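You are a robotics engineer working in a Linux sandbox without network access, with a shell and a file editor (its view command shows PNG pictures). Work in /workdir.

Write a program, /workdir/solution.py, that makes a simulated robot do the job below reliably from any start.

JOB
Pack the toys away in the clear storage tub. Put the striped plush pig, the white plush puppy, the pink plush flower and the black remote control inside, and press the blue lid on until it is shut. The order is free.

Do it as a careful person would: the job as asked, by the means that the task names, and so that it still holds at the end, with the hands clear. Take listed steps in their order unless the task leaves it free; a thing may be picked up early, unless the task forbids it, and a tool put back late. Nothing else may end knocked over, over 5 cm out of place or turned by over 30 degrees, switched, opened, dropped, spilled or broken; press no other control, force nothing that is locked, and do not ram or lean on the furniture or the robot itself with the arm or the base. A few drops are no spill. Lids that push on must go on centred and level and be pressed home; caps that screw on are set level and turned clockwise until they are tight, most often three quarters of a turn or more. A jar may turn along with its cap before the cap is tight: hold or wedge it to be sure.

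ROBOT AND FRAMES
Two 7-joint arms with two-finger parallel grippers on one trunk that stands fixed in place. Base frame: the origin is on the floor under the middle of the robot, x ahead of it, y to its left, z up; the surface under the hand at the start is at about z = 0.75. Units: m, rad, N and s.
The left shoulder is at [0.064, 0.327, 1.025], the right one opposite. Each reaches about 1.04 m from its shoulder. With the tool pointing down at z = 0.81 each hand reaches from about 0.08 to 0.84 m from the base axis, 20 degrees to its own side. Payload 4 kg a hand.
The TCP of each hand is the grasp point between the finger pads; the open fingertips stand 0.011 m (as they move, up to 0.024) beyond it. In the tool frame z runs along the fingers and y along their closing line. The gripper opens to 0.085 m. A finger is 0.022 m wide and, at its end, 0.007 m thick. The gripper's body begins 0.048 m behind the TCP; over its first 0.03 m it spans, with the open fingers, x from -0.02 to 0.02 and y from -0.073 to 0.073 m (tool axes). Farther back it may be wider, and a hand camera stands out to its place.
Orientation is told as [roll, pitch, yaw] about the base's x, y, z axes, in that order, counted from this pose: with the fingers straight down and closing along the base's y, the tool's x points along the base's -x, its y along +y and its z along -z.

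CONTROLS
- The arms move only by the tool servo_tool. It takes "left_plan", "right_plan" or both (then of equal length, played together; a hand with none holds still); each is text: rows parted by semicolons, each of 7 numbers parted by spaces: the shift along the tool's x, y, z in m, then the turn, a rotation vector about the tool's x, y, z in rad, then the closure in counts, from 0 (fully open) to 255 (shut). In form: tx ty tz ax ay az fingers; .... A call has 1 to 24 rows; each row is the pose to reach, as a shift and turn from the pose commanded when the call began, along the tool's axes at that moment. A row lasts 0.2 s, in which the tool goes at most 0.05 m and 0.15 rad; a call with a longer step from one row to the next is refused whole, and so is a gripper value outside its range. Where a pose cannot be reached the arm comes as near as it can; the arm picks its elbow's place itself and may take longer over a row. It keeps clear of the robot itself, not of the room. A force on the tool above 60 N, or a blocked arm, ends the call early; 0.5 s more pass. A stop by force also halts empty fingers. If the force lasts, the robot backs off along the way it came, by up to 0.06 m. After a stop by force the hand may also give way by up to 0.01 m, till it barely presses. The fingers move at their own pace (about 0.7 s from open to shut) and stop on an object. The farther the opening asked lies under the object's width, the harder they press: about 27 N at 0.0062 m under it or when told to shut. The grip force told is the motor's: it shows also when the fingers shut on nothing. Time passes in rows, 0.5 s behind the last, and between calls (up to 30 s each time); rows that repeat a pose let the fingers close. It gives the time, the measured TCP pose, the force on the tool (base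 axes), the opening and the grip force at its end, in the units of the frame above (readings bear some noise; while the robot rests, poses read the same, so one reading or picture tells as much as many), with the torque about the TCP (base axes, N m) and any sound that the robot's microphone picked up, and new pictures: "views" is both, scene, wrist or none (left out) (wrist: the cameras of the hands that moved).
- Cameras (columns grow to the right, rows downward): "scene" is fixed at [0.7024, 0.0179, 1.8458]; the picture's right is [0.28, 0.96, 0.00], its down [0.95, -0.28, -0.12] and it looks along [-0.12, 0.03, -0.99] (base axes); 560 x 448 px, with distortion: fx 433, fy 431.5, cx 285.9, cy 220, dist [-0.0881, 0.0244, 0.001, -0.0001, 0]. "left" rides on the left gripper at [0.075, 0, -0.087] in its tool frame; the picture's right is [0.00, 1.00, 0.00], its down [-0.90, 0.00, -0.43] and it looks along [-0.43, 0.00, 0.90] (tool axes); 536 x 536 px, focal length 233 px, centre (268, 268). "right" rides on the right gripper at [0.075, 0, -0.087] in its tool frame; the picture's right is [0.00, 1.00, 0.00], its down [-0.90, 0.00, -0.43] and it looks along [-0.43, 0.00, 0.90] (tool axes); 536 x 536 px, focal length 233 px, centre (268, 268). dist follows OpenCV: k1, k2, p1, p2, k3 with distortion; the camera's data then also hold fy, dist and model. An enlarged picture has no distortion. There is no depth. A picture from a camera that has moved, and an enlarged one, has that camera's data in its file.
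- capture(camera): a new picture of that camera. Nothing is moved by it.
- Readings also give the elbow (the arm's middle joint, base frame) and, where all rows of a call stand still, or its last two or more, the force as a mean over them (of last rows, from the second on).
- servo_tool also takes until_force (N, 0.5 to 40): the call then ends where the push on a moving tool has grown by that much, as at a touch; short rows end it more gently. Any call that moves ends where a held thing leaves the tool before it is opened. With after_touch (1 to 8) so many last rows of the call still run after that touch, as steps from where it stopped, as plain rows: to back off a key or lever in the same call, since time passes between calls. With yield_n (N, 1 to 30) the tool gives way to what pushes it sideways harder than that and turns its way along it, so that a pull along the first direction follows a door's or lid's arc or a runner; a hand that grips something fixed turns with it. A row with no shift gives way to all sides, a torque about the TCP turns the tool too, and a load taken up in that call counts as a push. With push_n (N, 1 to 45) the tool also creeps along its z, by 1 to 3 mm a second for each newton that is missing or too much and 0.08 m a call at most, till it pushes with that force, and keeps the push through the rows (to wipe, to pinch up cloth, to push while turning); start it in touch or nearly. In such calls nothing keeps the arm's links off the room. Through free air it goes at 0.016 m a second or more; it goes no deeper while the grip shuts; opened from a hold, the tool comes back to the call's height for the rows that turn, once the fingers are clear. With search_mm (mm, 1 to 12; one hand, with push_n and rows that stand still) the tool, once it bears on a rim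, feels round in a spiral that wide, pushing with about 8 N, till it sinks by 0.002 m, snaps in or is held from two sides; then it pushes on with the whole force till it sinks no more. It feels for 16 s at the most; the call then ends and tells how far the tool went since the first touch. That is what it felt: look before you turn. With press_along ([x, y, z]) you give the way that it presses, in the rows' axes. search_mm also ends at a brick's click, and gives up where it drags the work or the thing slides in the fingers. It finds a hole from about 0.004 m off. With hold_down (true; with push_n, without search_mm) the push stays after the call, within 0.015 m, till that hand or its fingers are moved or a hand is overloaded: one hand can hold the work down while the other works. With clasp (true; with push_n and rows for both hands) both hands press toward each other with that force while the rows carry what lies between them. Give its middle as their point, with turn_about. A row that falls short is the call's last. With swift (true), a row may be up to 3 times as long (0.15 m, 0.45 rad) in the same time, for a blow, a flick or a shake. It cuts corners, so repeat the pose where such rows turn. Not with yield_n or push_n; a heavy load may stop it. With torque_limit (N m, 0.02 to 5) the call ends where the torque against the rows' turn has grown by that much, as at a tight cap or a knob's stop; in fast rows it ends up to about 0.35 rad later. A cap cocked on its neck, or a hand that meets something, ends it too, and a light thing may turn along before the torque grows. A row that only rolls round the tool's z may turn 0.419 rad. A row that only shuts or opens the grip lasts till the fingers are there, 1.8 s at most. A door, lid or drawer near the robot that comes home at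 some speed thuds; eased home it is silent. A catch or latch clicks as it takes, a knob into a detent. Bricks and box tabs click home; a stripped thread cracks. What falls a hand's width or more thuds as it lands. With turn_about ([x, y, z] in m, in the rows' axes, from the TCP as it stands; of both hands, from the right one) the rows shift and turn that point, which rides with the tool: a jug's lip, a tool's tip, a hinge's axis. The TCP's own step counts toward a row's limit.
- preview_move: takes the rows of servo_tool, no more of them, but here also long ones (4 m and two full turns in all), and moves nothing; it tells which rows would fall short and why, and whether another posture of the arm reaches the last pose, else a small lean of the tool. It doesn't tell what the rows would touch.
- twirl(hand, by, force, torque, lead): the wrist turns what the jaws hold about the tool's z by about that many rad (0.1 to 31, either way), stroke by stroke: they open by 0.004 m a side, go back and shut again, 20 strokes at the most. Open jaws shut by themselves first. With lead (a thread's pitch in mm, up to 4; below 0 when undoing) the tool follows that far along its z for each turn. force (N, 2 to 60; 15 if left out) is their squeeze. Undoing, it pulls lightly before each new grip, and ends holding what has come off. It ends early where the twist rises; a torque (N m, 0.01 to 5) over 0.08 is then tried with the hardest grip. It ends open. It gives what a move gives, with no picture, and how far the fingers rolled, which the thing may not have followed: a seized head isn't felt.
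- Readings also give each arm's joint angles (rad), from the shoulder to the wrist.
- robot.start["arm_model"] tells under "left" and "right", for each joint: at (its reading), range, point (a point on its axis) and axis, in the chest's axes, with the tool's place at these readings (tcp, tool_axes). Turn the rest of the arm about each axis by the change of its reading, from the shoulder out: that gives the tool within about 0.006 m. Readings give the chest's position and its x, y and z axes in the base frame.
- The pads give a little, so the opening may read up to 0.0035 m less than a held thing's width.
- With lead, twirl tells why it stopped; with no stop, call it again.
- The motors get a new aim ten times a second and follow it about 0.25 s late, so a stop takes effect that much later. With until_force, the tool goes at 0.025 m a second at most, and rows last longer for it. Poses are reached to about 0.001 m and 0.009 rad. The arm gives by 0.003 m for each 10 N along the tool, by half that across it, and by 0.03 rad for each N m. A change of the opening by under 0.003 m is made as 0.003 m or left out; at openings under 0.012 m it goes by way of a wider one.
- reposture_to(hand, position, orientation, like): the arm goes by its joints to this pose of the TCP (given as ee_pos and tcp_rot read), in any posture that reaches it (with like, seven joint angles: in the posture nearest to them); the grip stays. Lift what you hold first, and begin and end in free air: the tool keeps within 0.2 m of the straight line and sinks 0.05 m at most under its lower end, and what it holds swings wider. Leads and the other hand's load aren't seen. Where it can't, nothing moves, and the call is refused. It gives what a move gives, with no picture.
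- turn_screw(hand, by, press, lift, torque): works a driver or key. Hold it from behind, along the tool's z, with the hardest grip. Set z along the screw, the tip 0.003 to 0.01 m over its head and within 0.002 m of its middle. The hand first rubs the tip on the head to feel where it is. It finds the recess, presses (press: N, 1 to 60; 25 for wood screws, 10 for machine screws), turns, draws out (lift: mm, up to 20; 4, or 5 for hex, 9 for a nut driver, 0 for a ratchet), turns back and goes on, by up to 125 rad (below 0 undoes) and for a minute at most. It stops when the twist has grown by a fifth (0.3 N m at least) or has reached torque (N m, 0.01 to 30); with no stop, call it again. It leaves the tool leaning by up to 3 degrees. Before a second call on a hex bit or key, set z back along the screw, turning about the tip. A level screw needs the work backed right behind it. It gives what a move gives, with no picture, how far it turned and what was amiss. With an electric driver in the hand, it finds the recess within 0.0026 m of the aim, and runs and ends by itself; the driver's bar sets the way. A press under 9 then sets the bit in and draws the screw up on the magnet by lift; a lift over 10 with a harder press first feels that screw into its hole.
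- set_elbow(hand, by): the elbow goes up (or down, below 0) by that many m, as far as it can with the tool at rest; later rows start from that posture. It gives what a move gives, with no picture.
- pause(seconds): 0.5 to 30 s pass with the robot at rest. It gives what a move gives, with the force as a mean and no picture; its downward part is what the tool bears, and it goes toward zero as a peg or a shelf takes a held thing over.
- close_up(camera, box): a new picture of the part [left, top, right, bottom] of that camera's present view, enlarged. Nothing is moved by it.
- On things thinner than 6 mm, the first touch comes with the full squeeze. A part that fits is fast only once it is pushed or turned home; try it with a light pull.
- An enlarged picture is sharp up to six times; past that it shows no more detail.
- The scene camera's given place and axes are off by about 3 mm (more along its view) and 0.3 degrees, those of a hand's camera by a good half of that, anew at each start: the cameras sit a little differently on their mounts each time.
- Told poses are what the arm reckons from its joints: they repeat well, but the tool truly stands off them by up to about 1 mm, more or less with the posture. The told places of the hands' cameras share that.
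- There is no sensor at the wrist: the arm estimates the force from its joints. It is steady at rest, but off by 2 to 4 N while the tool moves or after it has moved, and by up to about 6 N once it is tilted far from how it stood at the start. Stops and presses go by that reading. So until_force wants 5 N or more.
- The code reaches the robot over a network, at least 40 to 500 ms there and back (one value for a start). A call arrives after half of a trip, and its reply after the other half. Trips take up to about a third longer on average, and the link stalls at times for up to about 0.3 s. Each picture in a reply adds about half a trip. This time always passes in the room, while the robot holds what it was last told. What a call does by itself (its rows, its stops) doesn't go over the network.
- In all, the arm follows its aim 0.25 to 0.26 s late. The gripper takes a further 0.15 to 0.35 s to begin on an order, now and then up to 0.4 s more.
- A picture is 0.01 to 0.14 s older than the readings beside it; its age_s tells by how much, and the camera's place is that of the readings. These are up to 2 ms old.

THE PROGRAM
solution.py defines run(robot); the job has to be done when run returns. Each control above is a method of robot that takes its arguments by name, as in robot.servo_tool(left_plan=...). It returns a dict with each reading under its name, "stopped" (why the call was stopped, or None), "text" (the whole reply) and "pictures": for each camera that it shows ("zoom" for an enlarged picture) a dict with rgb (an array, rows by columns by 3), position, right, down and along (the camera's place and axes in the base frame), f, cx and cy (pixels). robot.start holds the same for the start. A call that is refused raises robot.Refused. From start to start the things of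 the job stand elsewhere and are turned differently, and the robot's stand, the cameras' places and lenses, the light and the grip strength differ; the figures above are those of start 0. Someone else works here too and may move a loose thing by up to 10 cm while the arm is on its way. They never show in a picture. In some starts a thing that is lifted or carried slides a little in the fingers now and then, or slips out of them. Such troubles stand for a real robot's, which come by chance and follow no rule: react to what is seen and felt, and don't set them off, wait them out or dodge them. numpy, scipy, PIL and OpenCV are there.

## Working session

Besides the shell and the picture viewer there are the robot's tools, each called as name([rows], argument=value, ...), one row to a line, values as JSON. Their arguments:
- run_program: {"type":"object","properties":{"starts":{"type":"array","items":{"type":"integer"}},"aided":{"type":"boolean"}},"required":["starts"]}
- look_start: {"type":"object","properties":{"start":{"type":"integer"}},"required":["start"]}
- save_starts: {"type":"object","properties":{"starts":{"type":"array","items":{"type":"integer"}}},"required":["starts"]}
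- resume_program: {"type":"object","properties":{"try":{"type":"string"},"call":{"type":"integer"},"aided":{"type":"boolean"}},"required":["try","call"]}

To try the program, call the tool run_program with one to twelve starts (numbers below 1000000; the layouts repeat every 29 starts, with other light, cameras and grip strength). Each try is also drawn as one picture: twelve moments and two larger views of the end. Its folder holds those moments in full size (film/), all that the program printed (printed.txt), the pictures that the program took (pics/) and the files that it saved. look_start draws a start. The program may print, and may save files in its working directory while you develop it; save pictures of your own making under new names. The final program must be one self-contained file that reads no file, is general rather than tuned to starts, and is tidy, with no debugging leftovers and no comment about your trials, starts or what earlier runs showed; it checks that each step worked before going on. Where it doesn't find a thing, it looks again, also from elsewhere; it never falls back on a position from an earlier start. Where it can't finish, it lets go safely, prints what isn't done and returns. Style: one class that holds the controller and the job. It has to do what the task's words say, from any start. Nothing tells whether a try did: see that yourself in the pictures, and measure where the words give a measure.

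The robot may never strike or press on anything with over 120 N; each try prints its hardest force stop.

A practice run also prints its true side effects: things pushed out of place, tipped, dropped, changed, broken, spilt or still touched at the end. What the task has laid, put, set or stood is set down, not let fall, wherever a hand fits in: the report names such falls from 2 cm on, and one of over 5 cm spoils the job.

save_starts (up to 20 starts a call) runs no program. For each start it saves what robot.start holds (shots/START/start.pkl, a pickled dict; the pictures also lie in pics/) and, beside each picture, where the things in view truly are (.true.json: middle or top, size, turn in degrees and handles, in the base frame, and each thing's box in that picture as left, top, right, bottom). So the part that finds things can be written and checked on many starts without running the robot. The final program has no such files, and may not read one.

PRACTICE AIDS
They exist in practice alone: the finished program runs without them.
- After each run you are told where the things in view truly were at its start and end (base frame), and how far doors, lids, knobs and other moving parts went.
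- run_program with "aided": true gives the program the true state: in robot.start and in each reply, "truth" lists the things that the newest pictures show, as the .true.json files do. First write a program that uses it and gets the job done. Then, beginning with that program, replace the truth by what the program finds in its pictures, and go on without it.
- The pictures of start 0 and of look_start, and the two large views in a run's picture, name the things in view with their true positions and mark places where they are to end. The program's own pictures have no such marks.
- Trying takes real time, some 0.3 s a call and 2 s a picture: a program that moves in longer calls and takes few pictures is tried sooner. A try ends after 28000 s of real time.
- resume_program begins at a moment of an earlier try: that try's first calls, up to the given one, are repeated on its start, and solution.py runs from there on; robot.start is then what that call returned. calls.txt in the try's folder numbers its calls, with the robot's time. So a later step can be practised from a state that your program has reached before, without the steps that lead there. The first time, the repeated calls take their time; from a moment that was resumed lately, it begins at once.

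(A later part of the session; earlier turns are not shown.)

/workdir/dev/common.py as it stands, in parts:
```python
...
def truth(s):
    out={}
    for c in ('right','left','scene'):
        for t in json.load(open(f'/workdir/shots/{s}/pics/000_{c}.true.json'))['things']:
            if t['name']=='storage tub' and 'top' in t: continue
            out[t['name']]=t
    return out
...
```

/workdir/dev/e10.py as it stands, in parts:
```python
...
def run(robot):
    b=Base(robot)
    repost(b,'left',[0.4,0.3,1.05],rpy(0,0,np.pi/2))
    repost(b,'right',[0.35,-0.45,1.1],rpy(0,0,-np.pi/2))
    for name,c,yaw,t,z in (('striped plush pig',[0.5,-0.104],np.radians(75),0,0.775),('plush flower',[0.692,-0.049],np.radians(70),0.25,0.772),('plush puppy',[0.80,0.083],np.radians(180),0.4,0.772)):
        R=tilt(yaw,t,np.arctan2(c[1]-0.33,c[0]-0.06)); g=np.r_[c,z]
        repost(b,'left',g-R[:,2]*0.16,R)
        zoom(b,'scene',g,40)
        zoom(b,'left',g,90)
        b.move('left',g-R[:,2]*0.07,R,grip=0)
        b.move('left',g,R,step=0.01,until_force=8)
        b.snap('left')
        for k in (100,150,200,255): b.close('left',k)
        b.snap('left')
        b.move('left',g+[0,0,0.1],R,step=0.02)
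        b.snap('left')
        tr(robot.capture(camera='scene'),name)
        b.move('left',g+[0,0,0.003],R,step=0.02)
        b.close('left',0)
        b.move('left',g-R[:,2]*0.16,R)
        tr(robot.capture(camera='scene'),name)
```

View /workdir/v/b.png

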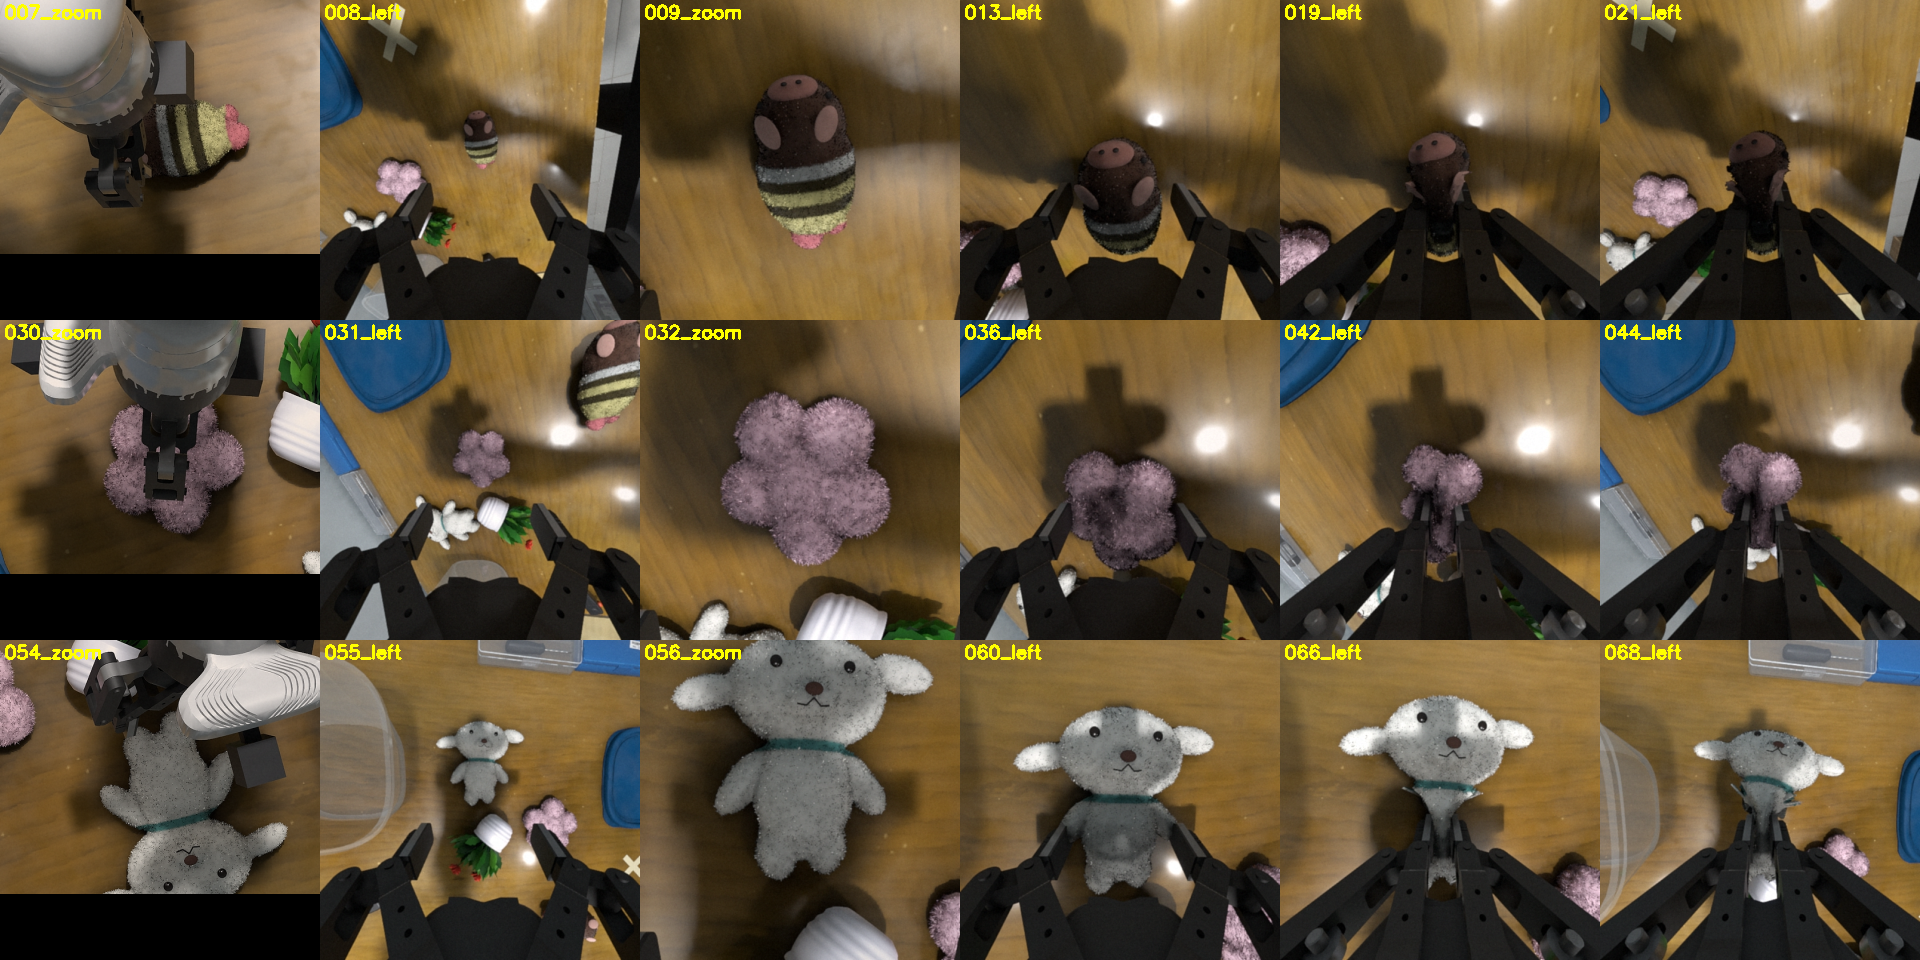

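```bash
cd /workdir; ls; ls dev runs v | head -100; cat dev/base.py; cat dev/common.py; cat dev/mk.sh
```

```text
dev
pics
runs
shots
solution.py
start0
v
dev:
base.py
common.py
e1.py
e10.py
e2.py
e3.py
e4.py
e5.py
e6.py
e7.py
e8.py
e9.py
mk.sh
mkr.sh
mont.py

runs:
002_start0
003_start0
004_start0
005_start0
006_start0
007_start0
008_start0
009_start0
010_start0
011_start0
012_start0
013_start0
014_start0
015_start0
016_start0
017_start0
018_start0
019_start0

v:
a.png
b.png
sc0.png
sc12.png
sc6.png
import numpy as np, cv2, pickle
from scipy.spatial.transform import Rotation as Rot
DOWN = np.diag([-1.0, 1.0, -1.0])
def rpy(r=0,p=0,y=0): return Rot.from_euler('xyz',[r,p,y]).as_matrix() @ DOWN
def frame(z, y):
    z=np.array(z,float); z/=np.linalg.norm(z); y=np.array(y,float); y-=z*(y@z); y/=np.linalg.norm(y)
    return np.column_stack([np.cross(y,z),y,z])
class Base:
    def __init__(s, robot):
        s.robot=robot; s.last=robot.start; s.grip={'left':0,'right':0}; s.n=0
    def pose(s,h):
        return np.array(s.last[h+'_ee_pos'],float), rpy(*s.last[h+'_tcp_rot'])
    def rows(s,h,p,R,step=0.045,turn=0.14,grip=None,n=None):
        p0,R0=s.pose(h)
        d=R0.T@(np.array(p)-p0); a=Rot.from_matrix(R0.T@R).as_rotvec()
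        n=n or max(1,int(np.ceil(max(np.linalg.norm(d)/step,np.linalg.norm(a)/turn))))
        g=s.grip[h] if grip is None else grip
        return [np.r_[d*k/n,a*k/n,g] for k in range(1,n+1)]
    def txt(s,rows): return '; '.join(' '.join(f'{v:.5f}' for v in r[:6])+f' {int(r[6])}' for r in rows)
    def move(s,h,p,R=None,step=0.045,grip=None,**kw):
        if R is None: R=s.pose(h)[1]
        if grip is not None: s.grip[h]=grip
        for _ in range(6):
            rows=s.rows(h,p,R,step)
            s.last=s.robot.servo_tool(**{h+'_plan':s.txt(rows[:24])},**kw)
            if len(rows)<=24 or s.last['stopped']: break
        q,Q=s.pose(h)
        print(h,'to',np.round(p,4),'at',q,'ang err %.3f'%Rot.from_matrix(Q.T@R).magnitude(),'F',s.last[h+'_contact_force'],'w',s.last[h+'_gripper_width'],'t',s.last['time'],[l[:90] for l in extra(s.last)])
        return s.last
    def close(s,h,g):
        s.grip[h]=g
        s.last=s.robot.servo_tool(**{h+'_plan':s.txt([np.r_[np.zeros(6),g]]*2)})
        print(h,'grip',g,'w',s.last[h+'_gripper_width'],s.last[h+'_finger_force'],'F',s.last[h+'_contact_force'])
    def snap(s,c,box=None):
        r=s.robot.capture(camera=c) if box is None else s.robot.close_up(camera=c,box=list(map(int,box)))
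        return list(r['pictures'].values())[0]
def project(pic,P):
    P=np.asarray(P,float)-pic['position']
    z=P@pic['along']; x=P@pic['right']/z; y=P@pic['down']/z
    if pic.get('dist') is not None:
        k1,k2,p1,p2,k3=pic['dist']; r=x*x+y*y; g=1+k1*r+k2*r*r+k3*r**3
        x,y=x*g+2*p1*x*y+p2*(r+2*x*x),y*g+p1*(r+2*y*y)+2*p2*x*y
    return np.stack([pic['cx']+pic['f']*x,pic['cy']+pic.get('fy',pic['f'])*y],-1)
def ray(pic,uv):
    uv=np.asarray(uv,float)
    x=(uv[...,0]-pic['cx'])/pic['f']; y=(uv[...,1]-pic['cy'])/pic.get('fy',pic['f'])
    if pic.get('dist') is not None:
        k1,k2,p1,p2,k3=pic['dist']; x0,y0=x,y
        for _ in range(8):
            r=x*x+y*y; g=1+k1*r+k2*r*r+k3*r**3
            x,y=(x0-2*p1*x*y-p2*(r+2*x*x))/g,(y0-p1*(r+2*y*y)-2*p2*x*y)/g
    return x[...,None]*pic['right']+y[...,None]*pic['down']+pic['along']
def onplane(pic,uv,z):
    d=ray(pic,uv); return pic['position']+d*((z-pic['position'][2])/d[...,2])[...,None]
class Arm:
    def __init__(s, start, h):
        m=start['arm_model'][h]
        C=np.array(start['chest axes']).T; o=np.array(start['chest position'])
        s.at=np.array(m['at']); s.lim=np.array(m['range'])
        s.pt=np.array(m['point'])@C.T+o; s.ax=np.array(m['axis'])@C.T; s.ax/=np.linalg.norm(s.ax,axis=1)[:,None]
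        s.tcp=C@np.array(m['tcp'])+o; s.R=Rot.from_matrix(C@np.array(m['tool_axes']).T).as_matrix()
        s.K=np.array([[[0,-z,y],[z,0,-x],[-y,x,0]] for x,y,z in s.ax]); s.K2=s.K@s.K
    def fk(s,q):
        d=q-s.at
        Rs=np.eye(3)+np.sin(d)[:,None,None]*s.K+(1-np.cos(d))[:,None,None]*s.K2
        R=np.eye(3); t=np.zeros(3); P=[];A=[]
        for i in range(7):
            p=R@s.pt[i]+t; P.append(p); A.append(R@s.ax[i])
            R=R@Rs[i]; t=p-R@s.pt[i]
        return R@s.tcp+t,R@s.R,np.array(P),np.array(A)
    def ik(s,p,R,q,margin=0.08,n=60,rest=None):
        q=np.array(q,float); lo,hi=s.lim[:,0]+margin,s.lim[:,1]-margin
        for i in range(n):
            t,Q,P,A=s.fk(q)
            e=np.r_[p-t,0.3*cv2.Rodrigues(R@Q.T)[0].ravel()]
            err=np.linalg.norm(e)
            if err<2e-4 and (rest is None or i>15): break
            J=np.vstack([np.cross(A,t-P).T,0.3*A.T])
            Jp=J.T@np.linalg.inv(J@J.T+4e-4*np.eye(6))
            dq=Jp@e
            if rest is not None and i<=12: dq+=(np.eye(7)-Jp@J)@(0.3*(rest-q))
            q=np.clip(q+dq*min(1,0.4/np.abs(dq).max()),lo,hi)
        return q,err
def euler(R): return [float(v) for v in Rot.from_matrix(R@DOWN.T).as_euler('xyz')]
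def nominal(arm,p,R):
    az=np.arctan2(p[1]-arm.pt[0][1],p[0]-arm.pt[0][0])*arm.ax[0][2]
    best=None
    for q7 in (-2,0,2):
        q0=np.array([az,0.6,0,1.2,0,1.3,q7])
        q,e=arm.ik(np.array(p,float),R,q0,rest=None)
        c=e*1000+abs(q[2])+abs(q[4])
        if best is None or c<best[0]: best=(c,q,e)
    return best[1:]
def repost(b,h,p,R):
    q,e=nominal(Arm(b.robot.start,h),p,R)
    b.last=b.robot.reposture_to(hand=h,position=[float(v) for v in p],orientation=euler(R),like=[float(v) for v in q])
    print('repost',h,np.round(q,2),e,b.last[h+'_joint angles'],b.last[h+'_ee_pos'],b.last['time'],b.last['stopped'])
def solutions(arm,p,R,n=24,seed=0):
    rng=np.random.default_rng(seed); out=[]
    az=np.arctan2(p[1]-arm.pt[0][1],p[0]-arm.pt[0][0])*arm.ax[0][2]
    for i in range(n):
        q0=np.array([az+rng.normal()*0.5,0.9,rng.normal()*0.4,1.3,rng.uniform(-2.5,2.5),rng.uniform(-1.5,1.5),rng.uniform(-2.5,2.5)])
        q,e=arm.ik(np.array(p,float),R,q0)
        if e<1e-3: out.append(q)
    return out
def flat(az,up=1,pitch=0):
    return frame([np.cos(az)*np.cos(pitch),np.sin(az)*np.cos(pitch),-np.sin(pitch)],[0,0,up])
def tr(r,*names):
    for t in r.get('truth',[]):
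        if any(t['name']==n for n in names) and 'centre' in t: print('   TRUE',{k:v for k,v in t.items() if k not in('size',)})
def repost2(b,h,p,R,q0):
    q,e=Arm(b.robot.start,h).ik(np.array(p,float),R,np.array(q0,float))
    b.last=b.robot.reposture_to(hand=h,position=[float(v) for v in p],orientation=euler(R),like=[float(v) for v in q])
    print('repost',h,np.round(q,2),e,b.last[h+'_joint angles'],b.last[h+'_ee_pos'],b.last['time'],b.last['stopped'])
def zoom(b,cam,c,half):
    p=b.snap(cam)
    h,w=p['rgb'].shape[:2]; u=np.clip(project(p,c),half,[w-half,h-half]); return b.snap(cam,[u[0]-half,u[1]-half,u[0]+half,u[1]+half])

def extra(r): return [l for l in r['text'].split('\n') if not l.startswith(('left_','right_','chest','time','left joints','right joints','truth'))]
import pickle, json, numpy as np, cv2
def load(s):
    return pickle.load(open(f'/workdir/shots/{s}/start.pkl','rb'))
def truth(s):
    out={}
    for c in ('right','left','scene'):
        for t in json.load(open(f'/workdir/shots/{s}/pics/000_{c}.true.json'))['things']:
            if t['name']=='storage tub' and 'top' in t: continue
            out[t['name']]=t
    return out
def montage(ims,cols,path,labels=None):
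    h=max(i.shape[0] for i in ims); w=max(i.shape[1] for i in ims)
    rows=(len(ims)+cols-1)//cols
    M=np.zeros((rows*h,cols*w,3),np.uint8)
    for k,i in enumerate(ims):
        if i.ndim==2: i=np.dstack([i]*3)
        i=np.ascontiguousarray(i).copy()
        if labels: cv2.putText(i,str(labels[k]),(4,18),0,0.6,(255,255,0),2)
        M[k//cols*h:k//cols*h+i.shape[0],k%cols*w:k%cols*w+i.shape[1]]=i
    cv2.imwrite(path,M[...,::-1])
def loadpic(path):
    p=json.load(open(path[:-4]+'.json'))
    for k in ('position','right','down','along','dist'):
        if k in p: p[k]=np.array(p[k],float)
    p['rgb']=np.ascontiguousarray(cv2.imread(path)[...,::-1]); return p
def ortho(pic,z,x0,x1,y0,y1,res):
    from base import project
    X,Y=np.meshgrid(np.arange(x0,x1,res),np.arange(y0,y1,res),indexing='ij')
    uv=project(pic,np.dstack([X,Y,np.full_like(X,z)])).astype(np.float32)
    return cv2.remap(pic['rgb'],uv[...,0],uv[...,1],cv2.INTER_CUBIC)
def grid(im,x0,y0,res,step=0.1):
    im=im.copy()
    for x in np.arange(-1,2,step):
        r=int(round((x-x0)/res)); cv2.line(im,(0,r),(im.shape[1],r),(0,255,255),1); cv2.putText(im,'%.2f'%x,(2,r-2),0,0.4,(255,255,0))
    for y in np.arange(-2,2,step):
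        c=int(round((y-y0)/res)); cv2.line(im,(c,0),(c,im.shape[0]),(0,255,255),1); cv2.putText(im,'%.2f'%y,(c+2,32),0,0.4,(255,255,0))
    return im
#!/bin/bash
cat /workdir/dev/base.py "$1" > /workdir/solution.py
```

View /workdir/start0/pics/000_scene.png

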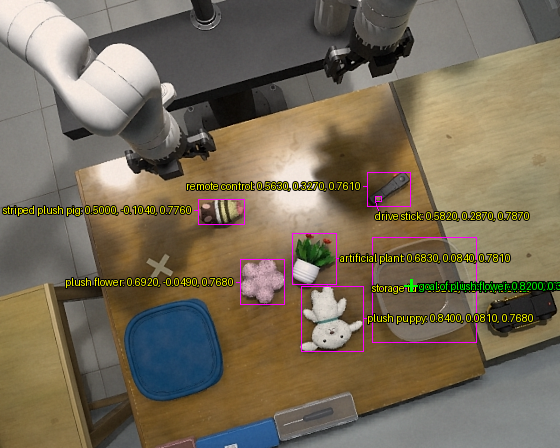

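```bash
cd /workdir/dev; cat > t0.py <<'E'
from common import *
for s in range(20):
    T=truth(s)
    print(s,end=' ')
    for n in ('storage tub','remote control','striped plush pig','plush flower','plush puppy','blue lid'):
        k=[t for m,t in T.items() if n in m or m in n]
        if not k: print(n[:8],'--',end=' | '); continue
        t=k[0]; c=t.get('centre') or t.get('middle')
        print(n[-6:],np.round(c[:2],3),t.get('turn',t.get('yaw')),end=' | ')
    print()
print(json.dumps(truth(0),indent=0)[:3500].replace('\n',' '))
E
python t0.py; cat e10.py; ls ../runs/019_start0; cat ../runs/019_start0/printed.txt | head -60
```

```text
0 ge tub [0.82 0.31] -90.0 | ontrol [0.563 0.327] -70.0 | sh pig [ 0.5   -0.104] None | flower [ 0.692 -0.049] None |  puppy [0.84  0.081] None | blue lid -- | 
1 ge tub [0.728 0.341] 175.0 | ontrol [0.48  0.247] 73.0 | sh pig [ 0.45  -0.104] None | flower [ 0.642 -0.049] None |  puppy [0.79  0.081] None | blue lid -- | 
2 ge tub [0.612 0.297] 93.0 | ontrol [0.396 0.365] -2.0 | sh pig [ 0.45  -0.104] None | flower [ 0.642 -0.049] None |  puppy [0.79  0.081] None | blue lid -- | 
3 ge tub [0.677 0.37 ] 69.0 | ontrol [ 0.352 -0.008] -169.0 | sh pig [ 0.45  -0.104] None | flower [ 0.642 -0.049] None |  puppy [0.79  0.081] None | blue lid -- | 
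4 ge tub [0.595 0.482] -65.0 | ontrol [0.353 0.207] -168.0 | sh pig [ 0.45  -0.104] None | flower [ 0.642 -0.049] None |  puppy [0.79  0.081] None | blue lid -- | 
5 ge tub [0.539 0.351] -150.0 | ontrol [0.269 0.191] -3.0 | sh pig [ 0.4   -0.104] None | flower [ 0.592 -0.049] None |  puppy [0.74  0.081] None | blue lid -- | 
6 ge tub [0.617 0.409] 2.0 | ontrol [0.316 0.191] 4.0 | sh pig [ 0.45  -0.104] None | flower [ 0.642 -0.049] None |  puppy [0.79  0.081] None | blue lid -- | 
7 ge tub [0.589 0.372] 28.0 | ontrol [0.336 0.385] -87.0 | sh pig [ 0.4   -0.104] None | flower [ 0.592 -0.049] None |  puppy [0.74  0.081] None | blue lid -- | 
8 ge tub [0.698 0.371] -154.0 | ontrol [0.469 0.166] 34.0 | sh pig [ 0.5   -0.154] None | flower [ 0.692 -0.099] None |  puppy [0.84  0.031] None | blue lid -- | 
9 ge tub [0.756 0.496] 5.0 | ontrol [0.324 0.026] 112.0 | sh pig [ 0.5   -0.054] None | flower [0.692 0.001] None |  puppy [0.84  0.131] None | blue lid -- | 
10 ge tub [0.792 0.284] 5.0 | ontrol [ 0.413 -0.038] 18.0 | sh pig [ 0.4   -0.154] None | flower [ 0.592 -0.099] None |  puppy [0.74  0.031] None | blue lid -- | 
11 ge tub [0.61  0.368] 82.0 | ontrol [0.37  0.127] 104.0 | sh pig [ 0.4   -0.054] None | flower [0.592 0.001] None |  puppy [0.74  0.131] None | blue lid -- | 
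12 ge tub [0.636 0.429] -164.0 | ontrol [0.458 0.076] -112.0 | sh pig [ 0.5   -0.054] None | flower [0.692 0.001] None |  puppy [0.84  0.131] None | blue lid -- | 
13 ge tub [0.643 0.338] 113.0 | ontrol [0.269 0.042] 82.0 | sh pig [ 0.45  -0.104] None | flower [ 0.642 -0.049] None |  puppy [0.79  0.081] None | blue lid -- | 
14 ge tub [0.681 0.457] -4.0 | ontrol [0.414 0.236] 113.0 | sh pig [ 0.5   -0.104] None | flower [ 0.692 -0.049] None |  puppy [0.84  0.081] None | blue lid -- | 
15 ge tub [0.528 0.325] -16.0 | ontrol [ 0.208 -0.013] 72.0 | sh pig [ 0.4   -0.154] None | flower [ 0.592 -0.099] None |  puppy [0.74  0.031] None | blue lid -- | 
16 ge tub [0.702 0.309] -172.0 | ontrol [0.505 0.324] 5.0 | sh pig [ 0.45  -0.154] None | flower [ 0.642 -0.099] None |  puppy [0.79  0.031] None | blue lid -- | 
17 ge tub [0.685 0.509] 148.0 | ontrol [ 0.322 -0.014] 114.0 | sh pig [ 0.45  -0.104] None | flower [ 0.642 -0.049] None |  puppy [0.79  0.081] None | blue lid -- | 
18 ge tub [0.61  0.406] -64.0 | ontrol [0.263 0.26 ] -82.0 | sh pig [ 0.45  -0.104] None | flower [ 0.642 -0.049] None |  puppy [0.79  0.081] None | blue lid -- | 
19 ge tub [0.563 0.36 ] 140.0 | ontrol [ 0.364 -0.024] -148.0 | sh pig [ 0.45  -0.154] None | flower [ 0.642 -0.099] None |  puppy [0.79  0.031] None | blue lid -- | 
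{ "remote control": { "name": "remote control", "centre": [ 0.563, 0.327, 0.761 ], "size": [ 0.12, 0.032, 0.023 ], "yaw": -70.0, "tilt": 0, "foot_top_z": [ 0.75, 0.773 ], "box": [ 367, 172, 410, 206 ] }, "striped plush pig": { "name": "striped plush pig", "centre": [ 0.5, -0.104, 0.776 ], "corners": [ [ 0.525, -0.071, 0.776 ], [ 0.496, -0.049, 0.767 ], [ 0.477, -0.141, 0.777 ], [ 0.506, -0.153, 0.785 ] ], "top_z": 0.803, "box": [ 198, 199, 244, 224 ] }, "storage tub": { "name": "storage tub", "centre": [ 0.82, 0.31, 0.802 ], "size": [ 0.217, 0.217, 0.104 ], "yaw": -90.0, "tilt": 0, "foot_top_z": [ 0.75, 0.854 ], "box": [ 372, 237, 476, 342 ] }, "plush puppy": { "name": "plush puppy", "centre": [ 0.84, 0.081, 0.768 ], "corners": [ [ 0.888, 0.116, 0.777 ], [ 0.764, 0.112, 0.761 ], [ 0.762, 0.06, 0.76 ], [ 0.884, 0.039, 0.776 ] ], "top_z": 0.794, "box": [ 301, 286, 363, 351 ] }, "plush flower": { "name": "plush flower", "centre": [ 0.692, -0.049, 0.768 ], "corners": [ [ 0.75, -0.055, 0.769 ], [ 0.701, 0.006, 0.769 ], [ 0.644, -0.068, 0.768 ], [ 0.696, -0.102, 0.765 ] ], "top_z": 0.786, "box": [ 240, 259, 284, 304 ] }, "drive stick": { "name": "drive stick", "centre": [ 0.582, 0.287, 0.787 ], "moves": "turns", "axis": [ 0.94, 0.34, 0.0 ], "pivot": [ 0.582, 0.287, 0.771 ], "now": -0.0, "shut_open": [ 0.0, 25.0 ], "box": [ 375, 196, 381, 201 ] }, "light button": { "name": "light button", "centre": [ 0.533, 0.354, 0.764 ], "moves": "slides", "axis": [ 0.94, 0.34, 0.0 ], "now": -0.0, "shut_open": [ 0.0, 0.003 ] }, "artificial plant": { "name": "artificial plant", "centre": [ 0.683, 0.084, 0.781 ], "size": [ 0.114, 0.075, 0.114 ], "yaw": -129.0, "tilt": 88, "foot_top_z": [ 0.727, 0.834 ], "box": [ 292, 233, 336, 284 ] } }
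def tilt(yaw,t,az):
    return Rot.from_rotvec(-t*np.array([-np.sin(az),np.cos(az),0])).as_matrix()@rpy(0,0,yaw)
def run(robot):
    b=Base(robot)
    repost(b,'left',[0.4,0.3,1.05],rpy(0,0,np.pi/2))
    repost(b,'right',[0.35,-0.45,1.1],rpy(0,0,-np.pi/2))
    for name,c,yaw,t,z in (('striped plush pig',[0.5,-0.104],np.radians(75),0,0.775),('plush flower',[0.692,-0.049],np.radians(70),0.25,0.772),('plush puppy',[0.80,0.083],np.radians(180),0.4,0.772)):
        R=tilt(yaw,t,np.arctan2(c[1]-0.33,c[0]-0.06)); g=np.r_[c,z]
        repost(b,'left',g-R[:,2]*0.16,R)
        zoom(b,'scene',g,40)
        zoom(b,'left',g,90)
        b.move('left',g-R[:,2]*0.07,R,grip=0)
        b.move('left',g,R,step=0.01,until_force=8)
        b.snap('left')
        for k in (100,150,200,255): b.close('left',k)
        b.snap('left')
        b.move('left',g+[0,0,0.1],R,step=0.02)
        b.snap('left')
        tr(robot.capture(camera='scene'),name)
        b.move('left',g+[0,0,0.003],R,step=0.02)
        b.close('left',0)
        b.move('left',g-R[:,2]*0.16,R)
        tr(robot.capture(camera='scene'),name)
calls.txt
film
film.png
pics
printed.txt
solution.py
repost left [ 0.17  0.09  0.09  1.75 -0.01  1.3   1.5 ] 2.0139744086757324e-06 [0.225, 0.086, 0.157, 1.758, -0.016, 1.297, 1.506] [0.3998, 0.2998, 1.05] 6.0 None
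repost right [-0.41  0.   -0.01  1.68  0.    1.46  1.97] 4.879674058732923e-06 [-0.372, 0.003, 0.03, 1.682, -0.003, 1.457, 1.974] [0.3497, -0.4504, 1.1003] 8.5 None
repost left [ 0.87  0.83  0.22  0.95 -0.16  1.37  1.15] 9.612317771595001e-06 [0.852, 0.831, 0.18, 0.949, -0.131, 1.374, 1.124] [0.4998, -0.1042, 0.9352] 11.5 None
left to [ 0.5   -0.104  0.845] at [ 0.5004 -0.1042  0.8454] ang err 0.007 F [-0.2, 0.8, 0.3] w 0.0852 t 13.7 []
left to [ 0.5   -0.104  0.775] at [ 0.4997 -0.1036  0.7736] ang err 0.005 F [0.9, 0.5, -0.3] w 0.0852 t 17.1 []
left grip 100 w 0.0501 0.5 F [0.8, 0.5, 0.0]
left grip 150 w 0.0364 3.1 F [0.7, 0.4, 0.7]
left grip 200 w 0.0212 12.9 F [0.1, -0.2, 1.7]
left grip 255 w 0.016 24.8 F [0.9, -0.1, 1.7]
left to [ 0.5   -0.104  0.875] at [ 0.4996 -0.1036  0.8736] ang err 0.004 F [-0.1, 0.4, -1.2] w 0.0156 t 26.1 []
   TRUE {'name': 'striped plush pig', 'centre': [0.5, -0.104, 0.871], 'corners': [[0.52, -0.055, 0.862], [0.496, -0.047, 0.863], [0.475, -0.143, 0.873], [0.507, -0.152, 0.88]], 'top_z': 0.902}
left to [ 0.5   -0.104  0.778] at [ 0.5002 -0.1042  0.7784] ang err 0.006 F [-0.3, 0.8, 1.1] w 0.0156 t 28.9 []
left grip 0 w 0.0852 0.0 F [-0.9, -0.4, -1.1]
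left to [ 0.5   -0.104  0.935] at [ 0.5006 -0.1032  0.936 ] ang err 0.004 F [-0.3, -0.7, -0.3] w 0.0852 t 32.4 []
   TRUE {'name': 'striped plush pig', 'centre': [0.501, -0.105, 0.776], 'corners': [[0.528, -0.073, 0.777], [0.5, -0.049, 0.768], [0.476, -0.14, 0.777], [0.504, -0.154, 0.785]], 'top_z': 0.804}
repost left [ 0.6   0.85  0.14  0.97 -0.13  1.08  1.45] 6.62918529874956e-05 [0.588, 0.848, 0.124, 0.967, -0.115, 1.082, 1.442] [0.658, -0.0284, 0.9271] 35.1 None
left to [ 0.6771 -0.0401  0.8398] at [ 0.6773 -0.0401  0.8401] ang err 0.000 F [-1.1, -0.1, 0.9] w 0.0852 t 37.4 []
left to [ 0.692 -0.049  0.772] at [ 0.6916 -0.0498  0.7712] ang err 0.000 F [-0.5, -1.0, 0.8] w 0.0852 t 41.6 []
left grip 100 w 0.0508 4.7 F [0.4, 0.5, 5.4]
left grip 150 w 0.0324 2.8 F [27.3, -0.5, 33.4]
left grip 200 w 0.0216 15.8 F [0.2, 0.8, 7.9]
left grip 255 w 0.0164 26.4 F [-1.2, 1.0, 8.9]
left to [ 0.692 -0.049  0.872] at [ 0.6914 -0.0481  0.8631] ang err 0.017 F [0.1, -0.5, -1.2] w 0.0156 t 51.6 []
   TRUE {'name': 'plush flower', 'centre': [0.7, -0.052, 0.844], 'corners': [[0.735, -0.014, 0.843], [0.708, -0.004, 0.833], [0.665, -0.09, 0.849], [0.698, -0.106, 0.848]], 'top_z': 0.868}
left to [ 0.692 -0.049  0.775] at [ 0.6935 -0.0508  0.782 ] ang err 0.012 F [-3.1, 0.5, 9.5] w 0.016 t 53.7 []
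left grip 0 w 0.0852 0.1 F [1.2, -0.8, 0.2]
left to [ 0.6581 -0.0286  0.927 ] at [ 0.6575 -0.0271  0.9156] ang err 0.014 F [0.4, 0.4, 0.0] w 0.0852 t 58.8 []
   TRUE {'name': 'plush flower', 'centre': [0.703, -0.057, 0.768], 'corners': [[0.759, -0.07, 0.769], [0.719, -0.003, 0.769], [0.653, -0.07, 0.768], [0.701, -0.111, 0.766]], 'top_z': 0.786}
repost left [ 0.36  0.8   0.07  1.13 -0.08  0.81 -0.27] 2.640037626416557e-05 [0.356, 0.806, 0.077, 1.126, -0.082, 0.815, -0.272] [0.7408, 0.1027, 0.9197] 64.8 None
left to [0.7741 0.0916 0.8365] at [0.7741 0.0918 0.8358] ang err 0.002 F [0.1, 0.2, -1.0] w 0.0852 t 67.1 []
left to [0.8   0.083 0.772] at [0.8009 0.0826 0.7725] ang err 0.011 F [-0.1, 0.3, -0.4] w 0.0852 t 70.7 []
left grip 100 w 0.0508 1.9 F [0.0, -0.2, 2.4]
left grip 150 w 0.0341 4.8 F [-0.1, 2.6, 4.3]
left grip 200 w 0.0212 10.4 F [0.6, 1.3, 4.1]
left grip 255 w 0.0144 26.0 F [0.3, 2.3, 3.9]
left to [0.8   0.083 0.872] at [0.7998 0.0833 0.869 ] ang err 0.006 F [0.1, -0.8, -0.2] w 0.014 t 80.5 []
   TRUE {'name': 'plush puppy', 'centre': [0.844, 0.071, 0.843], 'corners': [[0.881, 0.022, 0.837], [0.881, 0.122, 0.836], [0.762, 0.09, 0.852], [0.768, 0.058, 0.855]], 'top_z': 0.875}
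left to [0.8   0.083 0.775] at [0.8004 0.082  0.7789] ang err 0.010 F [-0.2, 0.9, 2.9] w 0.014 t 82.6 []
left grip 0 w 0.0852 0.0 F [0.2, 0.8, 0.0]
left to [0.7409 0.1027 0.9194] at [0.7408 0.1022 0.9205] ang err 0.002 F [-0.5, 0.3, 0.4] w 0.0852 t 86.2 []
   TRUE {'name': 'plush puppy', 'centre': [0.846, 0.07, 0.768], 'corners': [[0.9, 0.098, 0.777], [0.774, 0.109, 0.761], [0.767, 0.058, 0.76], [0.885, 0.022, 0.776]], 'top_z': 0.794}
```

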